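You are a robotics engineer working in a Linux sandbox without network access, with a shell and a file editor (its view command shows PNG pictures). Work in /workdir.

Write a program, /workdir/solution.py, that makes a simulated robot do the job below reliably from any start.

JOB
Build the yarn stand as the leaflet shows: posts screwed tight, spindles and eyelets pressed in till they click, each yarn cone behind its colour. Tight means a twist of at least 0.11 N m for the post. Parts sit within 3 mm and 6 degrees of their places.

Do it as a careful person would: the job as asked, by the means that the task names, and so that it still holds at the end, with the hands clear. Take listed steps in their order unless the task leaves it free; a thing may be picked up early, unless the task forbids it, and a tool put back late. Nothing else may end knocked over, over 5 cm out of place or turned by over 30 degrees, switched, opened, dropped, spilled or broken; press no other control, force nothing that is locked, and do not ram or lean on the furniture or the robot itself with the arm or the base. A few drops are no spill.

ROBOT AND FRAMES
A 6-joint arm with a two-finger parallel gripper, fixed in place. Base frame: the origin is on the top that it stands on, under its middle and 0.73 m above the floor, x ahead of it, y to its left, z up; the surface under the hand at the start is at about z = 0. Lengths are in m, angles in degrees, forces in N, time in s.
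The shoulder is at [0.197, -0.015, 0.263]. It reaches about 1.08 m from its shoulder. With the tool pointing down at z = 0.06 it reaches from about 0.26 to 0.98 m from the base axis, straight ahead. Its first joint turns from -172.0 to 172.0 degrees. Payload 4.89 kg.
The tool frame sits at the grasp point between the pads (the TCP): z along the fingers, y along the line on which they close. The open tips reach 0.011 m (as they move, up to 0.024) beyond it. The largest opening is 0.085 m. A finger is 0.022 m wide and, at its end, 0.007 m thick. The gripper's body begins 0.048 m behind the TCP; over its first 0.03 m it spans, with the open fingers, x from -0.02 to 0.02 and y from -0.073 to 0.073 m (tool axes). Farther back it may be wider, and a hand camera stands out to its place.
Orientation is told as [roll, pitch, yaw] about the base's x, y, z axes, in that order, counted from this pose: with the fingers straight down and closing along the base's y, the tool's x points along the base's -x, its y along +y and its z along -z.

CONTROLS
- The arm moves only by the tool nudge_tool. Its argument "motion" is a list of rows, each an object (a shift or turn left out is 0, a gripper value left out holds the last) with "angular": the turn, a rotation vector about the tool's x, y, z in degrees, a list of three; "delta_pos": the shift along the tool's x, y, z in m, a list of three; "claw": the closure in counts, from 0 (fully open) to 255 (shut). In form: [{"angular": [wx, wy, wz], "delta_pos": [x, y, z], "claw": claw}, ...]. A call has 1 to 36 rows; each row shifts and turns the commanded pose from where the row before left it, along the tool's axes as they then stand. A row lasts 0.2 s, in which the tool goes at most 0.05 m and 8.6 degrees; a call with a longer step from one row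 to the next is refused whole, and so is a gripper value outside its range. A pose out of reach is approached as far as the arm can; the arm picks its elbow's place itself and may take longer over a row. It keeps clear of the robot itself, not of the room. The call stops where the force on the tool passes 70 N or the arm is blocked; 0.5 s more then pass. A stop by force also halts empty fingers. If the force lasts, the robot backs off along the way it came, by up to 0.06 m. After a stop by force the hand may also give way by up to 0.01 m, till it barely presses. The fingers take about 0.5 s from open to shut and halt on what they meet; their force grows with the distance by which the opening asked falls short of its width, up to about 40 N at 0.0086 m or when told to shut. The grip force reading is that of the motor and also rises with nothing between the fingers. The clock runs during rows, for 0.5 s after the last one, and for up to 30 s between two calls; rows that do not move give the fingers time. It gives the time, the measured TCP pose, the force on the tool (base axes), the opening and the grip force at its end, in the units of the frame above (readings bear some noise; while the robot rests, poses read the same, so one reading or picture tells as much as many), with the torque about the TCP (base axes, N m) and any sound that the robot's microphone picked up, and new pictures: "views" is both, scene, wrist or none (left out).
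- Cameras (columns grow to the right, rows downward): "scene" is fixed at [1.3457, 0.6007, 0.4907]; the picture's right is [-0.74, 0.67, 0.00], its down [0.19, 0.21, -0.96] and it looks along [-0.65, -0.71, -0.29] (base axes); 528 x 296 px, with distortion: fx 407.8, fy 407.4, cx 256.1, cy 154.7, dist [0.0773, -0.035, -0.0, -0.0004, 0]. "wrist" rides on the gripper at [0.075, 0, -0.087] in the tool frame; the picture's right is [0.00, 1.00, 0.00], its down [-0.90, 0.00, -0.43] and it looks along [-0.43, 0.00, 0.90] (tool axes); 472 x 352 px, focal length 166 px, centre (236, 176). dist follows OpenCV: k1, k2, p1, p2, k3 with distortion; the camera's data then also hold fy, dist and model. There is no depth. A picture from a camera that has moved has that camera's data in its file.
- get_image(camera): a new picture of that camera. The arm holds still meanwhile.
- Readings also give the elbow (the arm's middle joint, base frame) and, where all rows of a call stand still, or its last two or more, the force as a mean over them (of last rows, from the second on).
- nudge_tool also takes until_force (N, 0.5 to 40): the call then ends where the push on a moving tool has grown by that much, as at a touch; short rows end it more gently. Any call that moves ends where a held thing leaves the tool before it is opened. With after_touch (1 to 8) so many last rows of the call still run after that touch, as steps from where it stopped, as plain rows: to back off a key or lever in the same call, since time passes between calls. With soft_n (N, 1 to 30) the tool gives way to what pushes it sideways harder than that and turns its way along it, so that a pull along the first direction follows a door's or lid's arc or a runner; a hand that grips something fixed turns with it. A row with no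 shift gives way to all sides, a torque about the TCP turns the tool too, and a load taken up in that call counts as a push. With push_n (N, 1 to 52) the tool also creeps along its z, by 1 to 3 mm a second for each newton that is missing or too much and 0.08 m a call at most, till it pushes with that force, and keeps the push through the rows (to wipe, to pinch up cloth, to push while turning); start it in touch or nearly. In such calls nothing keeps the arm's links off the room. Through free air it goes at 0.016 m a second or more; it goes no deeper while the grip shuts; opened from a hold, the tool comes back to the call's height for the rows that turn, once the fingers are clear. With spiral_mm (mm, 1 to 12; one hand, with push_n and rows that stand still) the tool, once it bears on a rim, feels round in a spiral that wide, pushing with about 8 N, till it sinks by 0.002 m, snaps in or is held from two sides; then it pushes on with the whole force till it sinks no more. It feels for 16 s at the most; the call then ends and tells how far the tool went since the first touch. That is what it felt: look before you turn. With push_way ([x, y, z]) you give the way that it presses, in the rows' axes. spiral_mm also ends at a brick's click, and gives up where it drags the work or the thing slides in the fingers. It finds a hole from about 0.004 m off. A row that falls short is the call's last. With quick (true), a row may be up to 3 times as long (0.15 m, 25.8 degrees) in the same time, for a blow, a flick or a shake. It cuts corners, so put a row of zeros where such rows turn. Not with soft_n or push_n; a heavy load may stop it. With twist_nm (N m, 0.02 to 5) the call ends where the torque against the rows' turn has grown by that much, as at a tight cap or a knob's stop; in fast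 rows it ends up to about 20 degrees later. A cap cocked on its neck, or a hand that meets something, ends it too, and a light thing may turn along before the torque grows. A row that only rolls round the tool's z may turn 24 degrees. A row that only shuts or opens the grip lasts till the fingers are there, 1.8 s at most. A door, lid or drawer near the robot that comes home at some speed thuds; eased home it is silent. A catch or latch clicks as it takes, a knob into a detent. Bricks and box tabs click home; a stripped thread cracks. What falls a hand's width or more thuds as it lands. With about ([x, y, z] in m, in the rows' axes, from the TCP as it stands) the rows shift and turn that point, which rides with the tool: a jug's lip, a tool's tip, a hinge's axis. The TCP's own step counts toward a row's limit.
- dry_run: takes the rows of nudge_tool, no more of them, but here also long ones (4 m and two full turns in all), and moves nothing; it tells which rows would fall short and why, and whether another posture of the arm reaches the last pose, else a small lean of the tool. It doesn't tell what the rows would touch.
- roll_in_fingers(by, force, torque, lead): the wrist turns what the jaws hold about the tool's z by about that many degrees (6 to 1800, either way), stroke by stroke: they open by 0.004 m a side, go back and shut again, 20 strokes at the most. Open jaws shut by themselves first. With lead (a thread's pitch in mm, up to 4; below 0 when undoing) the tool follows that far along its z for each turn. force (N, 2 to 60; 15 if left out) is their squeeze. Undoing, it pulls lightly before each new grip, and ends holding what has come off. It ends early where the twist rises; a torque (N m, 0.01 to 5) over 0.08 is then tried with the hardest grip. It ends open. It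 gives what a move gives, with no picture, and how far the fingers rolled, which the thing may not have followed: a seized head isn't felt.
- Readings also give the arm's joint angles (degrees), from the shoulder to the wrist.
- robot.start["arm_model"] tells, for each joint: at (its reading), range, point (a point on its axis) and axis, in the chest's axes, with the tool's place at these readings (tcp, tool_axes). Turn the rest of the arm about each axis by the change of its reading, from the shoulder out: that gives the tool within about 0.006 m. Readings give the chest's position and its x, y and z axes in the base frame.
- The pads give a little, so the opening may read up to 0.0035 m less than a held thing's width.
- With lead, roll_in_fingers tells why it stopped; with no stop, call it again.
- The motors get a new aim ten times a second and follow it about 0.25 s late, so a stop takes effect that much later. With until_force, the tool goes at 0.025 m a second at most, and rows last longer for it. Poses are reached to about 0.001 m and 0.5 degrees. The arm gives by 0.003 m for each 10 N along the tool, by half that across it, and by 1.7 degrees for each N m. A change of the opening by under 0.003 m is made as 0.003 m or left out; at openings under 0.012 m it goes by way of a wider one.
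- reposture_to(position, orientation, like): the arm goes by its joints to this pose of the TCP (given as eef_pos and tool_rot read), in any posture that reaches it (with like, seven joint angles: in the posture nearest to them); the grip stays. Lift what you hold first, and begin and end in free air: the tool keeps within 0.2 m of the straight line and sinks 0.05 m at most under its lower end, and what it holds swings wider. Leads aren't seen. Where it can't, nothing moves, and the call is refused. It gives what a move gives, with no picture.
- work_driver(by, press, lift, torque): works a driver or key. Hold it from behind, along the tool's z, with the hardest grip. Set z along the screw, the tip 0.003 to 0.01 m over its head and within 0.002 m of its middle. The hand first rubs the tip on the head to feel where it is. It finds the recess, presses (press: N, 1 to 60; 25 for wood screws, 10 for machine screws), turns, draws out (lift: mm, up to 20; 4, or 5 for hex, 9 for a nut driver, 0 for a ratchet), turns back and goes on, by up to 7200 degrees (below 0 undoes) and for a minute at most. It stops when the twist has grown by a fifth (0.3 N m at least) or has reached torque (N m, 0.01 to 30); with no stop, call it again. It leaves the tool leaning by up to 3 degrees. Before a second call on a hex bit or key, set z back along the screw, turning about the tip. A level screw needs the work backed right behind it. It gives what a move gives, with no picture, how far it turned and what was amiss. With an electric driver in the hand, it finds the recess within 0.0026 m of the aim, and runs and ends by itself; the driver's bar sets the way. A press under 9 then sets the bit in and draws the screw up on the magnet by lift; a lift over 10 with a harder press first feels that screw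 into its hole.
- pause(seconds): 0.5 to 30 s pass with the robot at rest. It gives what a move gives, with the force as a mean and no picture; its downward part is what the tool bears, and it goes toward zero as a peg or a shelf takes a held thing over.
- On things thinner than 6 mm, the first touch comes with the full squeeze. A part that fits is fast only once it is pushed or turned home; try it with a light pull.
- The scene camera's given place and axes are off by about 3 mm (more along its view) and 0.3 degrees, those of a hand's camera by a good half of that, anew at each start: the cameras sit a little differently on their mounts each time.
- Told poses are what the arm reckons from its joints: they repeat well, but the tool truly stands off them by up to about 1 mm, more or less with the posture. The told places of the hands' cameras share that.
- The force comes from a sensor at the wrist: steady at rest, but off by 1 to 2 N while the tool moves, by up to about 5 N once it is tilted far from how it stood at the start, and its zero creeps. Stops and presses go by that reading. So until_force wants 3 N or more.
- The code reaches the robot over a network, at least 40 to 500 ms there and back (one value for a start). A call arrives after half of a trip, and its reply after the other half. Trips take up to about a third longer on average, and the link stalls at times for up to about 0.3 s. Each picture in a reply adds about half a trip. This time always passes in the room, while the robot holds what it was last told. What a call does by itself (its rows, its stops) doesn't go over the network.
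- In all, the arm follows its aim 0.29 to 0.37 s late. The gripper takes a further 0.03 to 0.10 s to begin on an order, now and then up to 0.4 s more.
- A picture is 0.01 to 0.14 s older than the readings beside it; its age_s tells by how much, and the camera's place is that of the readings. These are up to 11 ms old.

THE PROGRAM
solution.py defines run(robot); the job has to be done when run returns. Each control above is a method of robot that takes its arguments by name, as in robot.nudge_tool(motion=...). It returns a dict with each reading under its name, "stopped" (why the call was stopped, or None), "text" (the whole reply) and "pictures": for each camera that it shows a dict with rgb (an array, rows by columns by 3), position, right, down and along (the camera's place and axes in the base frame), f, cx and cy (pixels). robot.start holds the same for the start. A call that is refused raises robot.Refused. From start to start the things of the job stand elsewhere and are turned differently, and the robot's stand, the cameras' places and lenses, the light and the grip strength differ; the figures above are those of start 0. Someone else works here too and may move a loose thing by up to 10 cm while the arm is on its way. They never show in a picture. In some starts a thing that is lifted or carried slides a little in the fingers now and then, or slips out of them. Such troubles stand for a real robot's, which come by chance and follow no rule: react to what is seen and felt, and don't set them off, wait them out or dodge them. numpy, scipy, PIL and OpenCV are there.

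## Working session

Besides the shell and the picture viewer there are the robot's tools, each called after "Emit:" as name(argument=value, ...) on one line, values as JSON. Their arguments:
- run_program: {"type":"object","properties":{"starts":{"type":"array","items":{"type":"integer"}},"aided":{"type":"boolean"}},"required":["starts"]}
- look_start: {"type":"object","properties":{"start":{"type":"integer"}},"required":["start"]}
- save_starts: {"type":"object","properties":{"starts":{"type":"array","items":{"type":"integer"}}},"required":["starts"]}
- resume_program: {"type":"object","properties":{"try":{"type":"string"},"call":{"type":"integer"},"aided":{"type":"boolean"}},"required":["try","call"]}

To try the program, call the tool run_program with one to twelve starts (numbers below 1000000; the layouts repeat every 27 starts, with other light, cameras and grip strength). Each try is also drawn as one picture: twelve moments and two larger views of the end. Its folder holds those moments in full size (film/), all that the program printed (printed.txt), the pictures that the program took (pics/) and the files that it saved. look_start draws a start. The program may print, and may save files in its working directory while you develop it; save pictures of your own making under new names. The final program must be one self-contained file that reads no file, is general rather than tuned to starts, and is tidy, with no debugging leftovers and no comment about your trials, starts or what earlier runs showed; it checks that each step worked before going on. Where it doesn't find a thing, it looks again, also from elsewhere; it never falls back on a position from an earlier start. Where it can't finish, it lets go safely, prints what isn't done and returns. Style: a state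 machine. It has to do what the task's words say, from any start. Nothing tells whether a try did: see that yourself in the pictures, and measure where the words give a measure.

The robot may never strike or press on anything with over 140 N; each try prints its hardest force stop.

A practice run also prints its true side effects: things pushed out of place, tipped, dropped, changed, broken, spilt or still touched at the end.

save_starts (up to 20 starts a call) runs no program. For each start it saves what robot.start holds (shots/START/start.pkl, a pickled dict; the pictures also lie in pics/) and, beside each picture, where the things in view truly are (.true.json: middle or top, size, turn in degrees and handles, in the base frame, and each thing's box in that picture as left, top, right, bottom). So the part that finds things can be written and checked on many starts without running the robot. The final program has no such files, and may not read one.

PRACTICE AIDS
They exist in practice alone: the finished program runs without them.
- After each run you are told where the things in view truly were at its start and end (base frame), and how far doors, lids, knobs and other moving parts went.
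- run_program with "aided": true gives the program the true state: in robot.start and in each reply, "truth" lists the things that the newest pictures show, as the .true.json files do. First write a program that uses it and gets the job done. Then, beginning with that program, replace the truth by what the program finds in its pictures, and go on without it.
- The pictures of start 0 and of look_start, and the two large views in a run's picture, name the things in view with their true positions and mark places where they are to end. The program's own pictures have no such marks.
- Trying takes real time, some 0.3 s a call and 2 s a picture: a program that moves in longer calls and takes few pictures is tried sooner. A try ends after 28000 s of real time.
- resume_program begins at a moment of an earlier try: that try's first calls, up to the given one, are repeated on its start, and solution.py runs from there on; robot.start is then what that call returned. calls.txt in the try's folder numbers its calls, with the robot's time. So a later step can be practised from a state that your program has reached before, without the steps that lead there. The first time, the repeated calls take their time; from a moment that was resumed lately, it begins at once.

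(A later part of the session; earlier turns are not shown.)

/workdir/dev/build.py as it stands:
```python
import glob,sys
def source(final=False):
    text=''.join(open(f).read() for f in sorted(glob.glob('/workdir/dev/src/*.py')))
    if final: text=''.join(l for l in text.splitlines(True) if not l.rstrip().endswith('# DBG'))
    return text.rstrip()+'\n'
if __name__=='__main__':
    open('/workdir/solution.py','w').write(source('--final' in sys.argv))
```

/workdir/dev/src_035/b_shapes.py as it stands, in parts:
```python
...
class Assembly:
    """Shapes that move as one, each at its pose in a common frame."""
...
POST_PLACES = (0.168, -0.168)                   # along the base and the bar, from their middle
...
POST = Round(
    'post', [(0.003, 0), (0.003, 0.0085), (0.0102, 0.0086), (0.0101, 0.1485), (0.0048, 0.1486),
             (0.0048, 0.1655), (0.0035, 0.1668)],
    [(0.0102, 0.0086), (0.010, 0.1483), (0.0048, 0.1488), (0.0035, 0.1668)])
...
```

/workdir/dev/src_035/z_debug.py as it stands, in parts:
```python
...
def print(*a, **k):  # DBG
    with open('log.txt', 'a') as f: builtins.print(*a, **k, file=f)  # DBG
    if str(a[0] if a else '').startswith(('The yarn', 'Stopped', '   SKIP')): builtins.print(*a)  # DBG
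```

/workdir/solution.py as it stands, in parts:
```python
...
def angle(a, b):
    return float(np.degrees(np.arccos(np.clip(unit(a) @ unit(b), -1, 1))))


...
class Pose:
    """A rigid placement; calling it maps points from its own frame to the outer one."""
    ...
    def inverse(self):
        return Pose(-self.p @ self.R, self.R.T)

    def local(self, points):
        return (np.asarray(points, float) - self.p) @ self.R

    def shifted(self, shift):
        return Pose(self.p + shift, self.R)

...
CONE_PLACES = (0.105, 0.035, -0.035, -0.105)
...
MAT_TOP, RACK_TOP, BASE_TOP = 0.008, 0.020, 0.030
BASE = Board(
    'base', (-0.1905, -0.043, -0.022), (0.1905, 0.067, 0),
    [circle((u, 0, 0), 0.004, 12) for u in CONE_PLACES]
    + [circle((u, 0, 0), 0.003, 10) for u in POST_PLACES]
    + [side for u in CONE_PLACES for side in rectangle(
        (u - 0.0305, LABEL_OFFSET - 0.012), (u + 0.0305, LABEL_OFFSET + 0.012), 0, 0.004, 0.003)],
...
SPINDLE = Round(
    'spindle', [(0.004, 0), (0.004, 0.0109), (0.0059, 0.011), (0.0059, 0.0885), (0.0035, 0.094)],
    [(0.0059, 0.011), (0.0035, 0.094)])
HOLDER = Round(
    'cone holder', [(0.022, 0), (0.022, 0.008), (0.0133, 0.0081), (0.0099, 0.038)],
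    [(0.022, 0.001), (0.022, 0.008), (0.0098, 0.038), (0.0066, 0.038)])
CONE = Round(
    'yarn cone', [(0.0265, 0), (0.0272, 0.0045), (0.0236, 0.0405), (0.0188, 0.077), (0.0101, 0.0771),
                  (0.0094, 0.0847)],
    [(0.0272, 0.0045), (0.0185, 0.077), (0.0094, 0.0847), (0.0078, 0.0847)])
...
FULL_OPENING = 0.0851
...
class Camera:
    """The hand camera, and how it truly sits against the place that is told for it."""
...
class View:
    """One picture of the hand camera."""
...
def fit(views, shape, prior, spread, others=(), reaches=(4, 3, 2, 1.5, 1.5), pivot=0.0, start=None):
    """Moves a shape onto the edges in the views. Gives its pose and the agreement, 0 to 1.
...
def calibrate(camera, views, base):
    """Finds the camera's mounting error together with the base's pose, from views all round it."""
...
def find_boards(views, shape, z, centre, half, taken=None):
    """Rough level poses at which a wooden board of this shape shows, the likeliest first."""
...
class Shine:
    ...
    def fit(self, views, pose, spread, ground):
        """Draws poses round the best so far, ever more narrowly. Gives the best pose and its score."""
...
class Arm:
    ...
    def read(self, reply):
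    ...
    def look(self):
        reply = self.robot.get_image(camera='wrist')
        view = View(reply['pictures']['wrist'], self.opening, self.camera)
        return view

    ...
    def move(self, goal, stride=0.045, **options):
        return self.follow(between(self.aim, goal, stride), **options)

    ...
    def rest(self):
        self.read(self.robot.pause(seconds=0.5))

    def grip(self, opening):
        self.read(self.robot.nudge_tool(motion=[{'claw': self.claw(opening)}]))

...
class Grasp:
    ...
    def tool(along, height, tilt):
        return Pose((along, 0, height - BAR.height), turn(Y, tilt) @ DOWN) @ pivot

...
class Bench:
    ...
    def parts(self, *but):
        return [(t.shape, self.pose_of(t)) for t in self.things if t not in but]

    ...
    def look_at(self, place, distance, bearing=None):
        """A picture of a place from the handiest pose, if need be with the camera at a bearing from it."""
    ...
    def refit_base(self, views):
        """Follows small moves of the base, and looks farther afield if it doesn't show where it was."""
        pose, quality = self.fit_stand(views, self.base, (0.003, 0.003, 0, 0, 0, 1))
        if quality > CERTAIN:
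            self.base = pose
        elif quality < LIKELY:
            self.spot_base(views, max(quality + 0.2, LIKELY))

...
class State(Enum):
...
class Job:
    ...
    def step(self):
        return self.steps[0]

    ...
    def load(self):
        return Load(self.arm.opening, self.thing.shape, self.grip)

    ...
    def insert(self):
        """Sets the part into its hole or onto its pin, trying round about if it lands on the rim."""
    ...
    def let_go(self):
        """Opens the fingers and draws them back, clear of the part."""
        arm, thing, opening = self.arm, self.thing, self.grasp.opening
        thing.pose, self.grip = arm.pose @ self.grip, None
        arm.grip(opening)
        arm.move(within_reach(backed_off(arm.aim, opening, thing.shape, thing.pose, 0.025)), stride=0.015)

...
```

View /workdir/runs/036_start113/film.png

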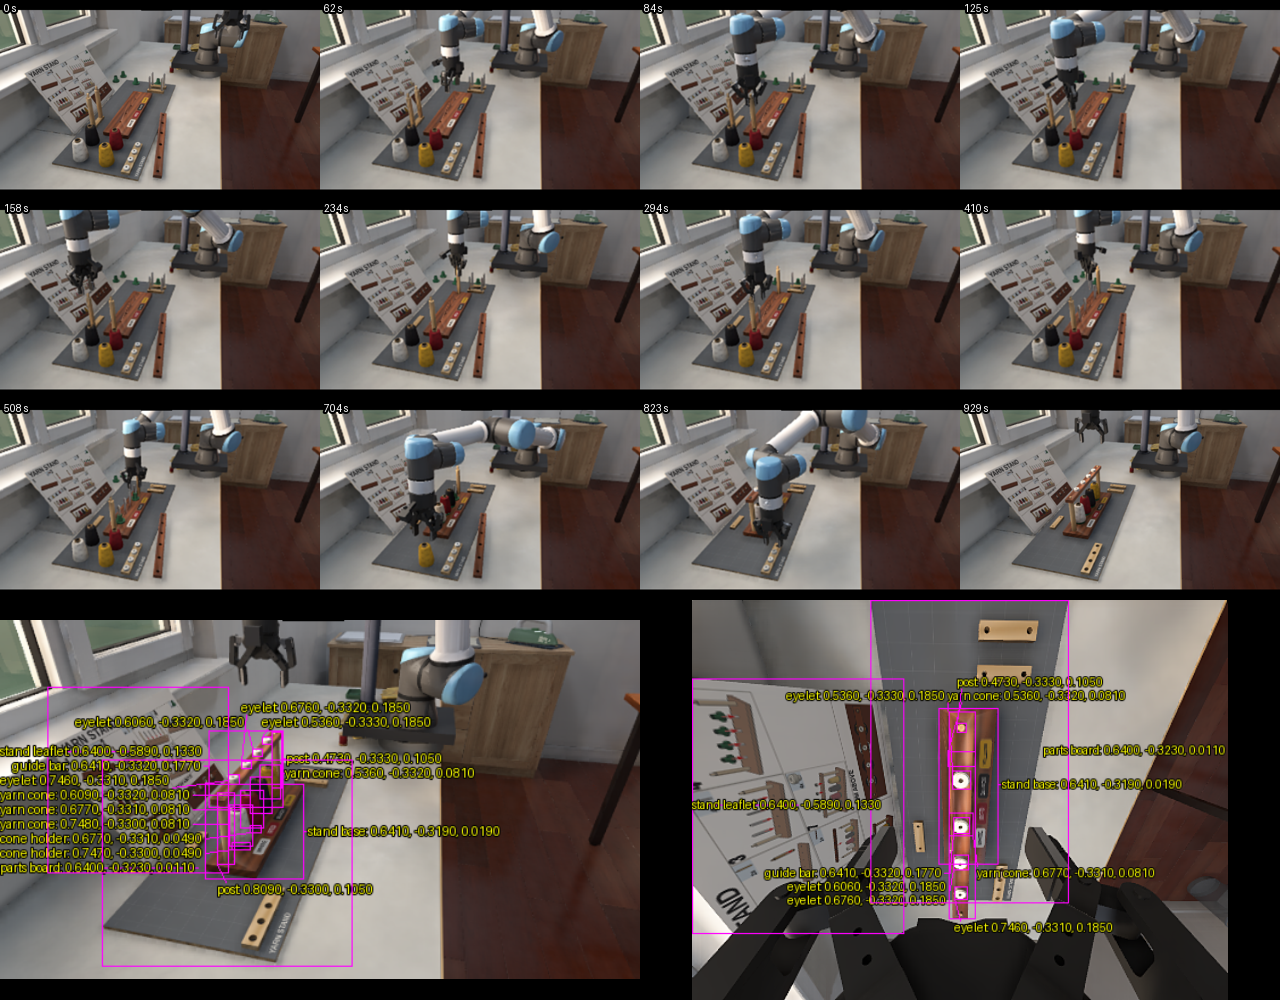

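```bash
cd /workdir && cat > dev/t_cone113.py <<'E'
import sys,json
sys.path.insert(0,'/workdir/dev')
from lib import *
from PIL import Image
run=sys.argv[1]
cam=Camera()
def view(n,op=FULL_OPENING):
    d=json.load(open(f'runs/{run}/pics/{n:03d}_wrist.json')); d['rgb']=np.array(Image.open(f'runs/{run}/pics/{n:03d}_wrist.png').convert('RGB'))
    v=View(d,op,cam); v.n=n; return v
nums=sorted(int(f.split('/')[-1][:3]) for f in glob.glob(f'runs/{run}/pics/*_wrist.png'))
sv=[view(n) for n in nums[1:10]]
found=[fit([sv[0]],BASE,p,(0.01,0.01,0,0,0,3)) for p in find_boards(sv[:1],BASE,BASE_TOP,sv[0].tool.p,0.7)]
base,q=max(found,key=lambda f:f[1])
base,q=calibrate(cam,sv[:6],base); base,q=calibrate(cam,sv,base)
print('base',base.p,q)
ims=[]
for n in nums:
    if n<int(sys.argv[2]): continue
    v=view(n)
    b,qb=fit([v],BASE,base,(0.003,0.003,0,0,0,1),[(CONE,base@Pose((u,0,0.0085))) for u in CONE_PLACES])
    out=[]
    for u in CONE_PLACES:
        seat=b@Pose((u,0,0.0085))
        others=[(CONE,b@Pose((w,0,0.0085))) for w in CONE_PLACES if w!=u]
        try: p,qq=fit([v],CONE,seat,(0.003,0.003,0.0005,2,2,0),others,pivot=0.042)
        except Exception: out.append(' '*30); continue
        d=b.local(p(0.042*Z))-[u,0,0.0505]
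        out.append('%5.1f %5.1f %4.1f t%3.1f q%.2f |'%(*(d*1000),angle(p.axis,Z),qq) if qq>0.45 else ' '*28+'|')
    print(n,'base %5.1f %5.1f q%.2f |'%(*((b.p-base.p)[:2]*1000),qb),*out)
E
python dev/t_cone113.py 036_start113 400; cmp solution.py dev/final_036.py && echo same
```

```text
base [ 0.64   -0.3292  0.0298] 0.8598143739869606
400 base   1.5  -1.8 q0.80 |                             |                             |                             |                             |
409 base   1.8  -1.9 q0.80 |                             |                             |                             |                             |
414 base   0.0   0.0 q0.00 |                             |                             |                             |                             |
417 base   0.0   0.0 q0.00 |                             |                             |                             |                             |
425 base   0.2  -1.6 q0.56 |                             |                             |   2.0   3.8 -0.1 t1.3 q0.46 |                             |
427 base  -0.0  -1.5 q0.53 |                             |                             |                             |                             |
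436 base   0.1  -1.6 q0.68 |   0.3  -0.2  0.1 t0.5 q0.76 |                             |                             |                             |
441 base  -0.1  -1.6 q0.72 |  -1.0   0.1 -0.0 t0.7 q0.46 |                             |                             |                             |
445 base  -1.0  -0.9 q0.38 |                             |                             |                             |                             |
447 base  -1.8  -0.5 q0.37 |                             |                             |                             |                             |
454 base  -0.8   1.7 q0.43 |   1.6  -0.3  0.1 t0.4 q0.79 |                             |                             |                             |
456 base  -0.6   0.4 q0.45 |   1.2  -0.3 -0.0 t0.5 q0.78 |                             |                             |                             |
465 base   0.6  -2.0 q0.81 |   0.3  -0.3  0.1 t0.8 q0.79 |   0.7   0.3 -0.1 t0.6 q0.88 |                             |                             |
471 base  -0.1  -0.9 q0.31 |  -0.4   0.5  0.0 t0.5 q0.48 |                             |                             |                             |
474 base  -0.2  -0.9 q0.32 |                             |                             |                             |                             |
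476 base  -0.5  -1.3 q0.29 |                             |                             |                             |                             |
483 base   0.4  -2.0 q0.65 |   0.8   0.2  0.1 t0.3 q0.80 |   1.5   0.4 -0.1 t0.2 q0.89 |                             |                             |
485 base   1.5  -1.9 q0.67 |  -0.1   0.2  0.2 t0.2 q0.79 |   0.4   0.5  0.0 t0.1 q0.91 |                             |                             |
494 base   1.5  -2.1 q0.84 |  -0.1   0.3  0.2 t0.2 q0.85 |   0.5   0.4  0.1 t0.3 q0.88 |   0.9  -0.3  0.0 t0.7 q0.87 |                             |
500 base   0.1  -0.6 q0.32 |                             |                             |                             |                             |
503 base   0.0   0.0 q0.00 |                             |                             |                             |                             |
510 base   1.5  -1.9 q0.72 |                             |                             |                             |                             |
512 base   1.6  -2.1 q0.72 |                             |                             |                             |                             |
521 base   1.3  -1.9 q0.76 |                             |                             |   2.1  -0.3 -0.1 t0.2 q0.57 |  -0.5  -0.3 -0.1 t0.5 q0.75 |
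525 base  -0.5  -1.6 q0.80 |   1.4   0.2  0.1 t0.3 q0.78 |   2.3   0.2  0.6 t0.2 q0.85 |   1.8  -0.4  0.0 t0.6 q0.76 |                             |
526 base  -0.4  -1.6 q0.81 |   1.3   0.3  0.1 t0.2 q0.79 |   1.3  -0.5  0.1 t1.6 q0.86 |   1.7  -0.4  0.1 t0.6 q0.75 |                             |
529 base  -0.1  -1.6 q0.84 |   1.7   0.2  0.1 t0.3 q0.80 |   2.7   0.1 -0.0 t0.4 q0.89 |   3.6  -0.7  1.0 t0.6 q0.81 |  -0.7  -0.1  0.1 t0.2 q0.70 |
530 base  -0.2  -1.6 q0.83 |   1.7   0.2  0.1 t0.3 q0.80 |   2.7   0.1 -0.0 t0.4 q0.90 |   3.5  -0.7  1.0 t0.6 q0.82 |  -0.5   0.1  0.1 t0.1 q0.71 |
533 base   1.8  -1.5 q0.82 |  -0.4  -0.1  0.0 t0.2 q0.59 |   0.9   0.3 -0.2 t0.4 q0.81 |   2.0  -0.5 -0.1 t0.5 q0.88 |  -1.7  -0.9  0.1 t1.3 q0.85 |
534 base   1.7  -1.5 q0.81 |  -0.6  -0.0  0.1 t0.1 q0.59 |   0.7   0.3 -0.2 t0.4 q0.81 |   2.1  -0.5 -0.1 t0.5 q0.88 |  -2.7  -0.3  0.0 t1.9 q0.83 |
537 base   1.3  -1.8 q0.81 |                             |   0.6   0.2 -0.1 t0.1 q0.68 |   2.6  -0.3 -0.1 t0.1 q0.79 |  -0.3   0.0  0.0 t0.6 q0.81 |
538 base   1.3  -1.7 q0.81 |                             |   0.6   0.3 -0.1 t0.1 q0.68 |   2.6  -0.3 -0.1 t0.1 q0.79 |  -0.4  -0.0  0.1 t0.6 q0.80 |
543 base   0.2  -1.0 q0.62 |   0.3  -0.6  0.0 t0.3 q0.76 |   0.8  -2.4 -0.2 t1.0 q0.82 |                             |                             |
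547 base   0.1  -3.1 q0.65 |  -0.1  -0.4  0.0 t0.7 q0.50 |                             |                             |                             |
550 base  -0.1  -3.4 q0.68 |                             |                             |                             |                             |
557 base   0.6  -2.0 q0.38 |                             |  -4.0   1.5 -0.2 t2.6 q0.55 |                             |                             |
559 base   1.1   2.4 q0.61 |                             |                             |                             |                             |
568 base   0.5  -1.8 q0.80 |                             |                             |                             |                             |
572 base  -0.1  -1.8 q0.64 |  -0.1  -0.5  0.0 t1.3 q0.61 |                             |                             |                             |
575 base  -0.2  -1.9 q0.58 |                             |                             |                             |                             |
582 base  -0.6  -1.8 q0.77 |                             |                             |                             |                             |
584 base  -0.7  -1.7 q0.76 |                             |                             |                             |                             |
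596 base  -0.7  -1.9 q0.78 |                             |                             |                             |                             |
601 base  -0.2  -1.9 q0.43 |                             |                             |                             |                             |
604 base  -0.2  -1.9 q0.40 |                             |                             |                             |                             |
611 base   1.0  -2.1 q0.74 |   0.3  -0.9  0.0 t1.5 q0.46 |                             |                             |   0.7  -1.1 -0.1 t2.8 q0.47 |
613 base   0.2  -1.9 q0.78 |   0.6   0.2  0.0 t2.1 q0.46 |                             |                             |                             |
625 base   1.4  -2.2 q0.79 |                             |                             |                             |                             |
629 base  -0.5  -0.5 q0.38 |                             |                             |                             |                             |
632 base  -0.1  -0.0 q0.27 |                             |                             |                             |                             |
640 base   1.4  -2.1 q0.71 |  -2.0  -0.7 -0.1 t1.4 q0.46 |                             |                             |                             |
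642 base   1.2  -2.1 q0.67 |                             |                             |                             |                             |
655 base   1.2  -2.3 q0.74 |  -1.5   2.1 -0.1 t1.8 q0.55 |                             |   2.6   1.5  0.1 t1.0 q0.45 |                             |
659 base   0.0   0.0 q0.00 |                             |                             |                             |                             |
662 base   0.0   0.0 q0.00 |                             |                             |                             |                             |
669 base   1.0  -2.5 q0.67 |                             |   6.0   1.4  0.2 t3.2 q0.55 |                             |                             |
671 base   1.8  -2.2 q0.61 |                             |  -2.3  -0.3 -0.1 t3.8 q0.52 |                             |                             |
684 base   1.7  -2.4 q0.81 |                             |                             |                             |                             |
687 base   1.1  -2.2 q0.77 |   1.4  -0.2  0.0 t4.7 q0.60 |  -2.4   0.8 -0.1 t2.2 q0.47 |                             |   1.1  -1.2 -0.0 t1.2 q0.48 |
same
```

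```bash
cd /workdir && python - <<'E'
import cv2,numpy as np
ims=[cv2.resize(cv2.imread(f'runs/036_start113/pics/{n}_wrist.png'),None,fx=1.4,fy=1.4,interpolation=cv2.INTER_CUBIC) for n in (494,510,512,521)]
cv2.imwrite('/tmp/c113.png',np.vstack([np.hstack(ims[:2]),np.hstack(ims[2:])]))
E
sed -n 160,330p dev/src/f_plan.py; sed -n 505,524p runs/036_start113/calls.txt
```

```text
    seat: float         # height of its origin over the base's top when it is built in
    entry: float        # height over the seat at which it would land on the rim
    inside: float       # height over the seat below which it has surely entered
    pinches: tuple      # heights in its own frame at which it may be taken when it has fallen
    lying: float        # the angle of its axis to the upright when it lies on its side
    standing: tuple     # the angles from which it comes to stand when it is let go


HANDLING = {
    POST: Handling(0.115, 0.020, 1, -0.009, 0.009, 0.0070, (0.085, 0.11, 0.06), 90, ()),
    SPINDLE: Handling(0.048, 0.012, 1, -0.012, 0.012, 0.0085, (0.055, 0.07, 0.04), 90, ()),
    HOLDER: Handling(0.018, 0.023, 0.008, 0, 0.082, 0.070, (0.026, 0.008), 112, (0, 15, 30)),
    CONE: Handling(0.0545, 0.0405, 0.0055, 0.0085, 0.0735, 0.060, (0.055, 0.045), 96.5, (0, 10)),
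    BAR: Handling(-0.0115, 0.030, 1, 0.154, 0.018, 0.006, (), 0, ()),
    EYELET: Handling(0.0106, 0.022, 1, 0.1452, 0.0088, 0.0066, (0.016, 0.013), 90, (0, 6)),
}
BAR_HOLDS = [(along, higher) for along in (0, 0.02, -0.02, 0.05, -0.05) for higher in (0, 0.003)]
HOPELESS = -0.05            # the merit of a pose that is not worth trying
STEEPEST = 64               # the tool's greatest lean


@dataclass
class Grasp:
    part: Pose          # the part, its y along the line on which the fingers close
    tool: Pose          # in the part's frame
    width: float        # the opening when it is held
    opening: float      # on the way in
    value: float = 0.0

    @property
    def pose(self):
        return self.part @ self.tool

    @property
    def can_stand(self):
        """Tells whether the part can be brought upright in this grasp."""
        return angle(self.tool.axis, -Z) < STEEPEST

    @property
    def pinch(self):
        """The height in the part's frame about which it would swing in the fingers."""
        return self.tool((0, 0, tip_reach(self.width) - 0.008))[2]


def spins(shape):
    """The turns about its own axis that leave a part as it was."""
    return [Pose(R=turn(Z, a)) for a in range(0, 360, 180 if shape is BAR else 10)]


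def room_for(tool, load, obstacles):
    """The least room round a tool pose and along its way back."""
    room = load.clearance(tool, obstacles)
    if room > 0:
        room = min(room, *(load.clearance(tool.shifted(d), obstacles) for d in (0.02 * Z, -0.06 * tool.axis)))
    return room


def merit(tool, load, obstacles, roll):
    """How good a tool pose is, mainly as the room that it has."""
    if not (reachable(tool) and reachable(tool.shifted(0.02 * Z)) and angle(tool.axis, -Z) < STEEPEST):
        return -1.0
    room, (_, last, span) = room_for(tool, load, obstacles), posture(tool)
    return (min(room, 0.02) + 0.1 * room + 10 * min(room - CLOSEST, 0)
            - 0.2 * max(span - 0.785, 0) - 1.5e-5 * abs(last - roll))


def backed_off(tool, opening, shape, part, gap):
    """The tool drawn back along its axis till the fingertips are that far from a part."""
    points = tool.local(part(shape.skin))
    depth = points[np.abs(points[:, 0]) < 0.03 + gap, 2].min(initial=tip_reach(opening))
    return tool.shifted(-(tip_reach(opening) + gap - depth) * tool.axis)


def standing_holds(shape):
    """Costs, tool poses in the part's frame and widths of the ways to hold a part that stands."""
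    how = HANDLING[shape]
    for tilt in [0] + [size * sign for size in (7, 14, 18, 21, 22, 24, 28, 35) for sign in (1, -1)]:
        R = turn(Y, tilt) @ DOWN
        for along, higher in BAR_HOLDS if shape is BAR else BAR_HOLDS[:1]:
            touch = np.array([0, 0, tip_reach(how.width)])
            tips = np.array([along, 0, how.tips + higher])
            if shape in (BAR, EYELET):
                # So low a part is taken near the lower corner of the pads.
                touch[0] = np.clip(-tilt / 2500, -0.007, 0.007)
                tips[2] += (0.011 - abs(touch[0])) * abs(R[2, 0])
            yield 0.0003 * abs(tilt) + 0.06 * abs(along) + higher, Pose(tips - R @ touch, R), how.width


def fallen_holds(shape):
    """The same for a part that has fallen. The less the tool is tilted to it, the sooner it stands."""
    pad = lattice((-0.011, 0, -0.06), (0.011, 0, 0), 0.001)
    for rank, pinch in enumerate(HANDLING[shape].pinches):
        for tilt in np.outer(np.arange(38, min(HANDLING[shape].lying + STEEPEST - 2, 160), 8), (1, -1)).ravel():
            R = turn(Y, tilt) @ DOWN
            tips = Pose(pinch * Z + 0.008 * R[:, 2], R)
            x, _, h = tips(pad).T
            radii = shape.radius_at(h) * (h > 0) * (h < shape.height)
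            widest = np.argmax(radii ** 2 - x ** 2)
            if abs(x[widest]) < 0.002 and (abs(tilt) > 80 or h.min() > 0.002):
                width = 2 * radii[widest]
                cost = 0.0001 * (abs(tilt) - 38) + 0.016 * (abs(tilt) > STEEPEST) + 0.001 * rank
                yield cost, tips @ Pose(-tip_reach(width) * Z), width


def plan_grasp(thing, obstacles, roll):
    """The best way to take a part; None if there is none."""
    holds = (fallen_holds if has_fallen(thing.pose) else standing_holds)(thing.shape)
    poses = [(0, thing.pose @ spin) for spin in spins(thing.shape)]
    if has_fallen(thing.pose) and angle(thing.pose.axis, Z) < 150:
        level = unit(np.cross(thing.pose.axis, Z))
        level = Pose(thing.pose.p, np.array([np.cross(level, thing.pose.axis), level, thing.pose.axis]).T)
        poses = [(abs(slant), level @ Pose(R=turn(Z, half + slant)))
                 for half in (0, 180) for slant in (0, 14, -14, 28, -28)]
    options = sorted(((cost + 0.009 - spare, tool, width, width + 2 * spare + 0.002)
                      for cost, tool, width in holds for spare in (0.009, 0.0045, 0.0025)), key=lambda o: o[0])
    grasps = []
    for cost, tool, width, opening in options:
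        if sum(g.value > 0.018 - cost for g in grasps) >= 2:
            break
        load, shut = Load(opening), Load(width)
        for slant, pose in poses:
            grasp = Grasp(pose, tool, width, opening)
            tips = np.concatenate([grasp.pose(load.tips), grasp.pose(shut.tips)])
            gaps = np.minimum(nearest(tips, obstacles.ground), tips[:, 2] - ground_height(tips, obstacles.ground))
            sunk = max(0.0014 - gaps.min(), 0)
            grasp.tool = tool.shifted(sunk * pose.R[2])
            eye, middle = grasp.pose(CAMERA_MOUNT.p), pose(grasp.pinch * Z[None])
            deep = middle[0, 2] - tips[:, 2].min() - sunk * (1 + abs(pose.axis[2]))
            seen = not any(shape.blocks(place.local(middle), place.local(eye))[0]
                           for shape, place in ROBOT + obstacles.room)
            if deep > 0.0035 and seen and (sunk < 0.002 or not slant):
                grasp.value = merit(grasp.pose, load, obstacles, roll) - cost - 0.0004 * slant
                grasps.append(grasp)
    return max((g for g in grasps if g.value > HOPELESS), key=lambda g: g.value, default=None)


def shoving_ways(thing, obstacles):
    """Level shifts along which a part could slide into the open, each with its worth, the best first."""
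    skin, kit = thing.pose(thing.shape.skin), obstacles.ground[0][1]

    def room(shift):
        return min(thing.shape.distance(thing.pose.local(obstacles.points - shift)).min(),
                   nearest(skin + shift, ROBOT + obstacles.room).min(), ROOMY)

    ways, along = [], unit(thing.pose.R[:, 0] * [1, 1, 0]) if thing.shape is BAR else X
    for heading, length in product(range(0, 360, 90 if thing.shape is BAR else 15), (0.025, 0.04, 0.07)):
        shift = turn(Z, heading) @ (length * along)
        steps = np.outer([0.25, 0.5, 0.75, 1], shift)
        climb = (ground_height(skin + steps[:, None], obstacles.ground) - skin[:, 2]).max()
        if climb < 0.004 and min(map(room, steps)) > min(room(0) - 0.002, 0.003):
            end = thing.middle + shift
            ways.append((room(shift) - 0.3 * max(np.linalg.norm((end - SHOULDER)[:2]) - 0.75, 0)
                         - 0.2 * MAT.distance(kit.local(end) * [1, 1, 0]), shift))
    return sorted(ways, key=lambda way: -way[0])


def shoves_by(shift, thing, obstacles, roll):
    """Merits, poses of the shut fingers beside a part, and their strokes, that push it by that shift."""
    skin, load = thing.pose(thing.shape.skin), Load(0)
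    with_part = replace(obstacles, points=np.concatenate([obstacles.points, skin]))
    outward = np.degrees(np.arctan2(*(thing.middle - SHOULDER)[1::-1]))
    leans = [(0, 0), (0, 40), (0, 55)] + [(heading, 25) for heading in range(0, 360, 60)]
    axes = [turn(Z, outward + heading) @ turn(Y, -lean) @ -Z for heading, lean in leans]
    lowest = skin[:, 2].max() - 0.009 if thing.shape is BAR and has_fallen(thing.pose) else 0
    way, heading = unit(shift), np.degrees(np.arctan2(shift[1], shift[0]))
    side = np.cross(Z, way)
    for aside in (0, 0.07, -0.07, 0.14, -0.14, 0.178, -0.178) if thing.shape is BAR else (0,):
        start = thing.middle + aside * side
        lane = skin[np.abs((skin - start) @ side) < 0.016]
        if not len(lane):
            continue
505 763.9 s pause
506 765.3 s nudge_tool
507 765.7 s dry_run
508 766.0 s dry_run
509 769.4 s nudge_tool
510 769.5 s get_image
511 771.4 s nudge_tool
512 771.5 s get_image
513 772.7 s nudge_tool
514 773.7 s nudge_tool
515 774.7 s nudge_tool
516 778.8 s nudge_tool
517 780.2 s nudge_tool
518 781.5 s nudge_tool
519 782.9 s nudge_tool
520 783.0 s get_image
521 783.9 s dry_run
522 784.2 s dry_run
523 788.0 s nudge_tool
524 788.2 s get_image
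```

View /tmp/c113.png

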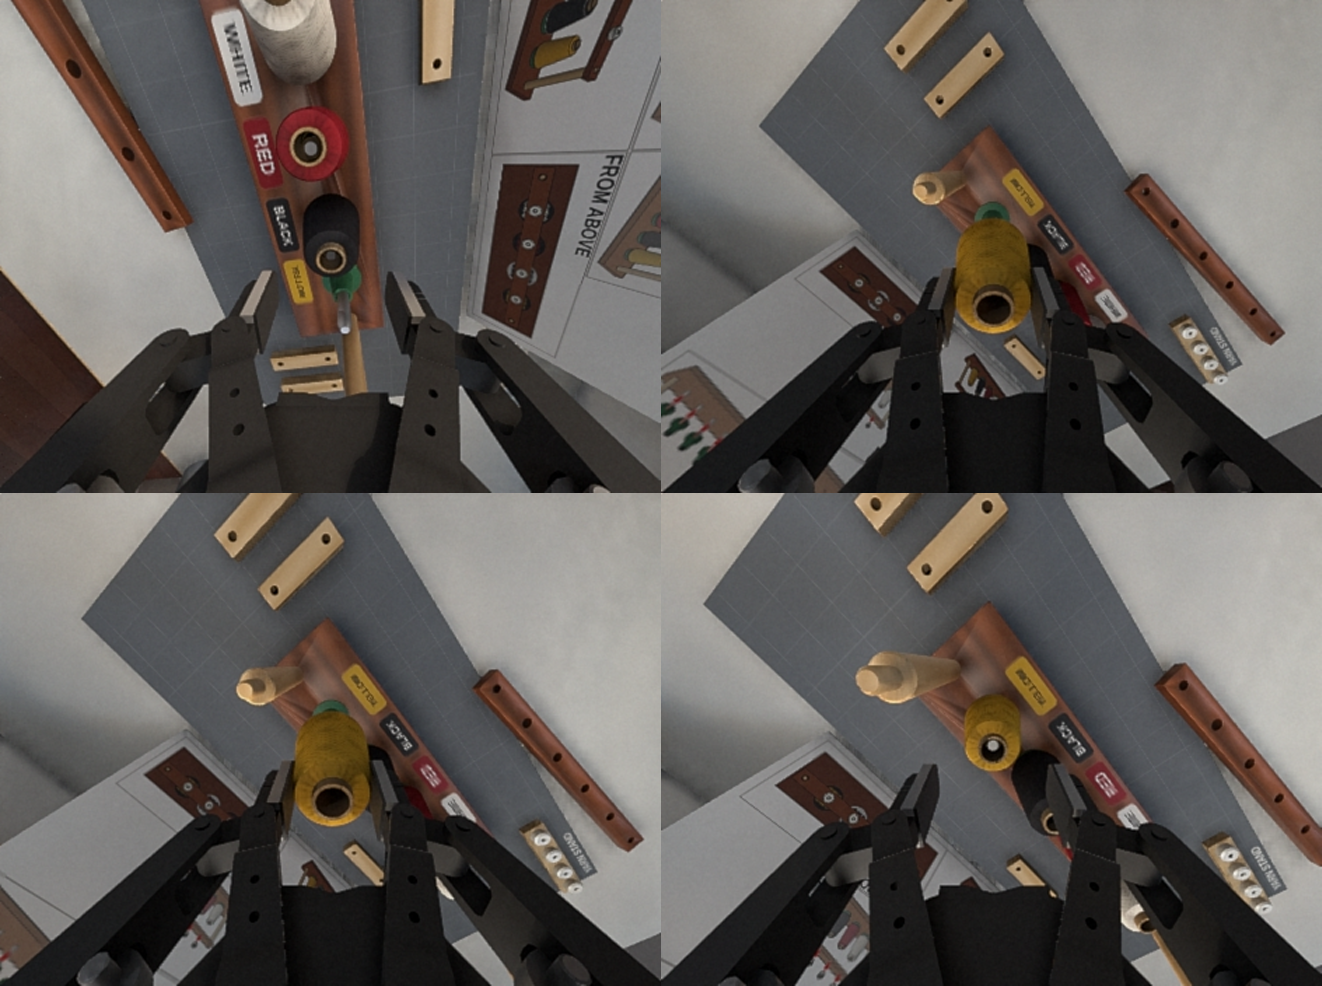

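```bash
cd /workdir && cat > dev/t_cones.py <<'E'
import sys,json
sys.path.insert(0,'/workdir/dev')
from lib import *
from PIL import Image
def measure(run):
    cam=Camera()
    def view(n,op=FULL_OPENING):
        d=json.load(open(f'runs/{run}/pics/{n:03d}_wrist.json')); d['rgb']=np.array(Image.open(f'runs/{run}/pics/{n:03d}_wrist.png').convert('RGB'))
        v=View(d,op,cam); v.n=n; return v
    nums=sorted(int(f.split('/')[-1][:3]) for f in glob.glob(f'runs/{run}/pics/*_wrist.png'))
    sv=[view(n) for n in nums[1:10]]
    found=[fit([sv[0]],BASE,p,(0.01,0.01,0,0,0,3)) for p in find_boards(sv[:1],BASE,BASE_TOP,sv[0].tool.p,0.7)]
    base,q=max(found,key=lambda f:f[1])
    base,q=calibrate(cam,sv[:6],base); base,q=calibrate(cam,sv,base)
    # the second round of cone checks: four pairs of consecutive pictures
    pairs=[n for n in nums if n+1 in nums]
    groups=[pairs[i:i+4] for i in range(len(pairs)-3) if pairs[i+3]-pairs[i]<20]
    vs=[view(n+1) for n in groups[-1]]
    stand=Assembly([(BASE,Pose())]+[(POST,Pose((u,0,-0.009))) for u in POST_PLACES])
    b=base
    for _ in range(2):
        b,qb=fit(vs,stand,b,(0.004,0.004,0,0,0,1),[(CONE,b@Pose((u,0,0.0085))) for u in CONE_PLACES])
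    out=[]
    for u in CONE_PLACES:
        seat=b@Pose((u,0,0.0085))
        others=[(CONE,b@Pose((w,0,0.0085))) for w in CONE_PLACES if w!=u]
        p,qq=fit(vs,CONE,seat,(0.003,0.003,0.0005,2,2,0),others,pivot=0.042)
        d=b.local(p(0.042*Z))-[u,0,0.0505]
        out.append('%5.1f %5.1f =%4.1f t%3.1f q%.2f |'%(*(d[:2]*1000),np.linalg.norm(d)*1000,angle(p.axis,Z),qq))
    return ' '.join([run,'base %.4f %.4f q%.2f |'%(*b.p[:2],qb)]+out)
if __name__=='__main__':
    from multiprocessing import Pool
    def safe(r):
        try: return measure(r)
        except Exception as e: return f'{r} {e!r}'
    for r in sys.argv[1:]: print(safe(r),flush=True)
E
python dev/t_cones.py $(cd runs; ls -d 036_* 035_*); nproc
```

```text
035_start101 base 0.5893 -0.3304 q0.83 |  -1.6   1.2 = 2.1 t0.2 q0.80 |   0.6   0.6 = 1.2 t0.3 q0.86 |   0.8  -0.3 = 1.2 t0.2 q0.85 |   1.0   0.5 = 1.3 t0.6 q0.81 |
035_start102 base 0.5387 -0.2812 q0.84 |  -0.9   0.6 = 1.2 t0.4 q0.83 |  -1.3  -0.1 = 1.4 t0.1 q0.86 |  -0.5   0.1 = 0.8 t0.3 q0.83 |   0.7   1.1 = 1.4 t0.4 q0.78 |
035_start103 base 0.6413 -0.2806 q0.85 |  -1.2   0.2 = 1.3 t0.3 q0.84 |  -0.1  -0.2 = 0.4 t0.4 q0.87 |  -1.0  -0.2 = 1.3 t0.4 q0.84 |  -0.4  -0.7 = 1.3 t0.7 q0.81 |
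035_start104 base 0.4906 -0.3305 q0.85 |  -1.4  -0.2 = 1.5 t0.3 q0.82 |  -1.7  -0.5 = 1.9 t0.3 q0.87 |  -0.9  -0.5 = 1.3 t0.6 q0.85 |  -0.4   0.7 = 1.4 t0.2 q0.81 |
035_start81 base 0.5423 -0.3282 q0.85 |   1.0  -0.6 = 1.2 t0.4 q0.86 |  -1.1   0.9 = 1.5 t0.3 q0.88 |  -0.4   0.2 = 1.0 t0.2 q0.87 |   0.6   1.4 = 1.8 t0.2 q0.76 |
035_start86 base 0.6389 -0.3285 q0.79 |  -0.7   1.4 = 1.9 t0.3 q0.81 |  -2.5  -0.0 = 2.6 t0.4 q0.80 |  -2.7   0.0 = 2.7 t0.9 q0.82 |   0.7   1.2 = 1.5 t0.7 q0.81 |
035_start88 base 0.5915 -0.2781 q0.82 |  -0.7   0.4 = 0.9 t0.1 q0.81 |   1.0   1.5 = 1.8 t0.1 q0.88 |   0.9   0.3 = 1.0 t0.4 q0.86 |   1.2   0.4 = 1.3 t0.6 q0.85 |
035_start89 base 0.5890 -0.3289 q0.83 |  -1.8   0.4 = 1.9 t0.4 q0.81 |  -1.7   0.1 = 1.8 t0.1 q0.85 |  -2.3   0.2 = 2.4 t0.8 q0.82 |  -0.6   1.2 = 1.4 t0.7 q0.81 |
035_start92 base 0.6415 -0.2793 q0.80 |   1.1  -1.3 = 1.9 t0.1 q0.67 |  -1.2  -0.1 = 1.4 t0.4 q0.82 |   0.5  -0.9 = 1.3 t0.2 q0.79 |   1.1  -1.4 = 2.0 t0.6 q0.73 |
035_start95 base 0.6407 -0.2812 q0.86 |  -1.3  -0.2 = 1.4 t0.2 q0.81 |  -0.1   0.0 = 0.6 t0.5 q0.88 |  -1.6  -0.6 = 1.9 t0.6 q0.87 |   0.2  -0.9 = 1.2 t0.5 q0.80 |
035_start96 base 0.6390 -0.2798 q0.78 |   0.5   1.1 = 1.5 t0.3 q0.76 |   0.6  -0.3 = 0.8 t0.6 q0.80 |  -0.1   0.7 = 1.4 t0.3 q0.80 |   0.9  -0.5 = 1.3 t0.5 q0.77 |
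035_start97 base 0.6403 -0.2786 q0.81 |  -0.7  -0.5 = 1.3 t0.2 q0.72 |  -1.2   0.7 = 1.5 t0.2 q0.74 |  -2.0  -0.2 = 2.3 t0.3 q0.73 |  -0.1   0.6 = 1.3 t0.5 q0.71 |
036_start108 base 0.5409 -0.3290 q0.78 |  -0.1  -1.0 = 1.4 t0.2 q0.73 |  -1.9  -0.5 = 2.1 t0.2 q0.78 |  -1.4   0.0 = 1.7 t0.8 q0.75 |   0.2   0.5 = 1.3 t0.2 q0.71 |
036_start109 base 0.6401 -0.2784 q0.83 |  -1.4  -0.4 = 1.6 t0.2 q0.79 |   0.1   0.7 = 0.8 t0.6 q0.86 |  -0.9   0.1 = 1.2 t0.4 q0.84 |   0.2   0.4 = 0.9 t0.3 q0.81 |
036_start110 base 0.5903 -0.3303 q0.87 |  -0.5   0.1 = 0.6 t0.3 q0.84 |  -1.9  -0.0 = 2.0 t0.1 q0.87 |  -1.6  -0.6 = 2.0 t0.6 q0.85 |  -0.6   0.3 = 0.9 t0.8 q0.79 |
036_start111 base 0.6398 -0.3289 q0.83 |  -1.2   0.9 = 1.9 t0.2 q0.78 |   0.5   1.6 = 1.9 t0.2 q0.85 |  -1.6   0.5 = 1.7 t0.7 q0.84 |   1.1   0.4 = 1.3 t0.6 q0.79 |
036_start112 base 0.5383 -0.4380 q0.84 |  -0.2   0.5 = 0.7 t0.4 q0.85 |   1.1   0.8 = 1.5 t0.2 q0.85 |   1.8   0.4 = 1.9 t0.1 q0.87 |   0.7  -1.1 = 1.4 t0.1 q0.87 |
036_start113 base 0.6408 -0.3308 q0.83 |   0.1   0.3 = 0.6 t0.2 q0.82 |   1.3   0.3 = 1.4 t0.4 q0.88 |   1.5  -0.4 = 1.7 t0.9 q0.81 |  -1.0  -0.1 = 1.1 t0.7 q0.80 |
036_start114 base 0.5897 -0.3312 q0.82 |  -0.1  -0.0 = 0.8 t0.4 q0.77 |   1.8   0.9 = 2.0 t0.7 q0.79 |  -1.0  -0.8 = 1.6 t0.7 q0.77 |   0.6   0.5 = 1.0 t0.5 q0.73 |
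036_start115 base 0.5897 -0.2806 q0.84 |   0.9   0.9 = 1.7 t0.4 q0.82 |   1.2   1.4 = 1.9 t0.3 q0.86 |   1.0  -0.9 = 1.4 t0.8 q0.85 |   1.7   0.8 = 1.9 t0.8 q0.84 |
036_start116 base 0.5898 -0.3278 q0.86 |  -1.4   0.8 = 1.6 t0.3 q0.85 |  -0.1   0.4 = 0.5 t0.4 q0.89 |  -0.7   0.5 = 1.2 t0.4 q0.86 |   0.1   0.9 = 0.9 t0.4 q0.82 |
036_start117 base 0.5408 -0.2780 q0.84 |  -1.1   0.0 = 1.4 t0.4 q0.81 |   0.5   1.4 = 1.6 t0.5 q0.85 |  -1.6   0.9 = 2.1 t0.7 q0.82 |  -0.7   1.5 = 1.8 t0.5 q0.82 |
036_start118 base 0.5409 -0.3284 q0.76 |  -0.6  -0.3 = 1.1 t0.2 q0.74 |  -2.1   0.6 = 2.2 t0.3 q0.68 |  -1.9   0.4 = 2.3 t0.9 q0.72 |  -0.5   1.0 = 1.4 t0.5 q0.75 |
036_start119 base 0.6405 -0.2785 q0.85 |  -2.2   0.1 = 2.2 t0.2 q0.81 |  -1.8   0.7 = 2.0 t0.2 q0.85 |  -1.5   0.1 = 1.7 t0.2 q0.81 |   0.4   0.1 = 0.6 t0.4 q0.77 |
2
```

```bash
cd /workdir && cat dev/src/z_debug.py && cat dev/build.py
```

```text
# DBG
# DBG
np.set_printoptions(precision=2, suppress=True, linewidth=200)  # DBG
NOTES = []  # DBG
def note(arm, label, view, shape, pose, quality, prior=None):  # DBG
    if pose is None: return print('  ', label, 'nothing')  # DBG
    d = (prior or pose).step_to(pose) * [1000, 1000, 1000, 57.3, 57.3, 57.3]  # DBG
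    true = [np.array(t['centre']) for t in view.truth or [] if t['name'].endswith(shape.name)]  # DBG
    mid = pose(Z * shape.height / 2 * (1 if isinstance(shape, Round) else -1))  # DBG
    err = min(((mid - t) * 1000 for t in true), key=np.linalg.norm, default='')  # DBG
    print(f'   #{view.number} {label} {shape.name} q {quality:.2f}', d, 'err' * len(true[:1]), err)  # DBG
    NOTES.append((view.number, label, shape.name, pose.p, pose.R, quality, view.opening, Pose().step_to(arm.camera.error), (prior or pose).p, (prior or pose).R, view.truth))  # DBG
def save_notes(job):  # DBG
    pickle.dump({'notes': NOTES, 'gains': job.arm.camera.gains}, open('notes.pkl', 'wb'))  # DBG
IDS = {0: (0.127, -0.63, 0.324), 1: (0.543, 0.191, 0.29), 2: (0.445, -0.239, 0.345), 3: (0.483, 0.06, 0.322), 4: (0.425, -0.238, 0.3), 5: (0.222, -0.5, 0.264), 6: (0.429, -0.406, 0.34), 7: (0.534, -0.055, 0.315), 8: (0.295, -0.538, 0.26), 9: (0.513, -0.251, 0.317), 10: (0.168, -0.516, 0.328), 11: (0.516, -0.32, 0.337), 12: (0.13, -0.527, 0.294), 13: (0.588, 0.057, 0.311), 14: (0.485, -0.202, 0.304), 15: (0.554, -0.264, 0.35), 16: (0.448, 0.056, 0.335), 17: (0.438, -0.082, 0.318), 18: (0.443, -0.461, 0.297), 19: (0.235, -0.484, 0.325), 20: (0.512, -0.333, 0.292), 21: (0.43, -0.105, 0.276), 22: (0.253, -0.53, 0.309), 23: (0.511, -0.335, 0.352), 24: (0.574, -0.036, 0.333), 25: (0.49, -0.085, 0.32), 26: (0.32, -0.289, 0.312)}  # DBG
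MODES = {}  # DBG
def mode(job):  # DBG
    p = np.array(job.arm.robot.start['eef_pos']); s = min(IDS, key=lambda k: np.linalg.norm(p - IDS[k]))  # DBG
    return MODES.get(s, '') if np.linalg.norm(p - IDS[s]) < 0.002 else ''  # DBG
RNG = np.random.default_rng(int(__import__('time').time() * 1e6) % 2 ** 31)  # DBG
LETTER = {POST: 'p', SPINDLE: 's', HOLDER: 'h', CONE: 'c', BAR: 'b', EYELET: 'e'}  # DBG
def debug_steps(job):  # DBG
    m = mode(job)  # DBG
    return [s for s in job.steps if not m or LETTER[s.shape] in m.lower()]  # DBG
FLUNG = []  # DBG
def debug_state(job, state):  # DBG
    arm, bench, thing = job.arm, job.bench, job.thing  # DBG
    if state is State.CARRY and LETTER[thing.shape].upper() in mode(job) and FLUNG.count(job.step) < (3 if thing.shape is BAR else 1):  # DBG
        FLUNG.append(job.step); seat = bench.base @ job.step.seat  # DBG
        spin = plan_placing(seat, thing.shape, job.grip, job.grasp.opening, job.obstacles_at_seat(), arm.roll) or Pose()  # DBG
        route = plan_route(arm.aim, within_reach((seat @ spin @ job.grip.inverse()).shifted(0.11 * Z)), job.load(), bench.obstacles(thing))  # DBG
        n = int(RNG.integers(6, 12) + 3 * (thing.shape is BAR))  # DBG
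        if route:  # DBG
            rows = rows_through([arm.aim] + route[:n])  # DBG
            rows[-2]['claw'] = arm.claw(job.grasp.width + 0.012)  # DBG
            arm.read(arm.robot.nudge_tool(motion=rows)); arm.aim = arm.pose  # DBG
            arm.grip(job.grasp.width + 0.012); arm.rest()  # DBG
            print('   FLUNG after', n, 'of', len(route), 'at', (arm.pose @ job.grip).p * 1000)  # DBG
            arm.lost_hold = True; job.require_hold()  # DBG
    return state  # DBG
UP = []  # DBG
def debug_upturned(bench):  # DBG
    if 'u' in mode(bench) and not UP:  # DBG
        UP.append(1); return True  # DBG
def debug_skip(job):  # DBG
    if True: return False  # DBG
    bad = job.steps[0]; job.steps = [s for s in job.steps if s is not bad]  # DBG
    print('   SKIPPED', bad)  # DBG
    gone = {POST: (BAR, EYELET), BAR: (EYELET,)}.get(bad.shape, ())  # DBG
    same = {SPINDLE: (HOLDER, CONE), HOLDER: (CONE,)}.get(bad.shape, ())  # DBG
    job.steps = [s for s in job.steps if s.shape not in gone and not (s.shape in same and s.place == bad.place)]  # DBG
    return True  # DBG
import builtins  # DBG
def print(*a, **k):  # DBG
    with open('log.txt', 'a') as f: builtins.print(*a, **k, file=f)  # DBG
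    if str(a[0] if a else '').startswith(('The yarn', 'Stopped', '   SKIP')): builtins.print(*a)  # DBG
import glob,sys
def source(final=False):
    text=''.join(open(f).read() for f in sorted(glob.glob('/workdir/dev/src/*.py')))
    if final: text=''.join(l for l in text.splitlines(True) if not l.rstrip().endswith('# DBG'))
    return text.rstrip()+'\n'
if __name__=='__main__':
    open('/workdir/solution.py','w').write(source('--final' in sys.argv))
```

```bash
cd /workdir && cat > dev/exp_play.py <<'E'


class Experiment(Job):
    def survey(self):
        state = super().survey()
        self.steps = list(dict.fromkeys(s for s in self.steps if abs(abs(s.place) - 0.035) < 0.001
                                        and s.shape in (SPINDLE, HOLDER, CONE)))
        return state

    def lower(self):
        state = super().lower()
        if self.step.shape is not CONE:
            return state
        arm, base = self.arm, self.bench.base
        arm.move(arm.aim.shifted(0.0015 * Z), stride=0.002)
        home = arm.aim
        ways = [X, -X, Y, -Y]
        ways.append(X if self.step.place > 0 else Y)
        for k, way in enumerate(ways):
            w = base.R @ way
            arm.move(home, stride=0.001)
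            arm.rest()
            f0 = arm.force
            row = []
            for d in np.arange(0.0007, 0.0065, 0.0007):
                arm.move(home.shifted(d * w), stride=0.001)
                arm.rest()
                off = (arm.pose(self.grip.p) - self.seat().p) @ w
                f = -(arm.force - f0) @ w
                row.append('%.1f:%.1f' % (off * 1000, f))
                if f > 2.2:
                    break
            print(self.step, way, ' '.join(row))
        self.let_go()
        views = [arm.look()] + [self.bench.look_at(self.thing.middle, 0.17, b) for b in (0, 90, 180)]
        self.bench.refit_base(views)
        seat = self.seat()
        pose, q = fit(views, CONE, seat, (0.003, 0.003, 0.0005, 2, 2, 0), self.bench.parts(self.thing), pivot=0.042)
        print('  measured', (seat.local(pose(0.042 * Z)) * 1000).round(1), angle(pose.axis, Z), q, 'seat', seat.p.round(4))
        self.thing.pose, self.thing.built_in, self.step.thing = self.bench.base.inverse() @ seat, True, self.thing
        self.steps.pop(0)
        return State.NEXT_STEP


def run(robot):
    Experiment(robot).run()
E
cat dev/final_036.py dev/exp_play.py > solution.py && python -c "import ast;ast.parse(open('solution.py').read())"
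```

```text
(no output)
```

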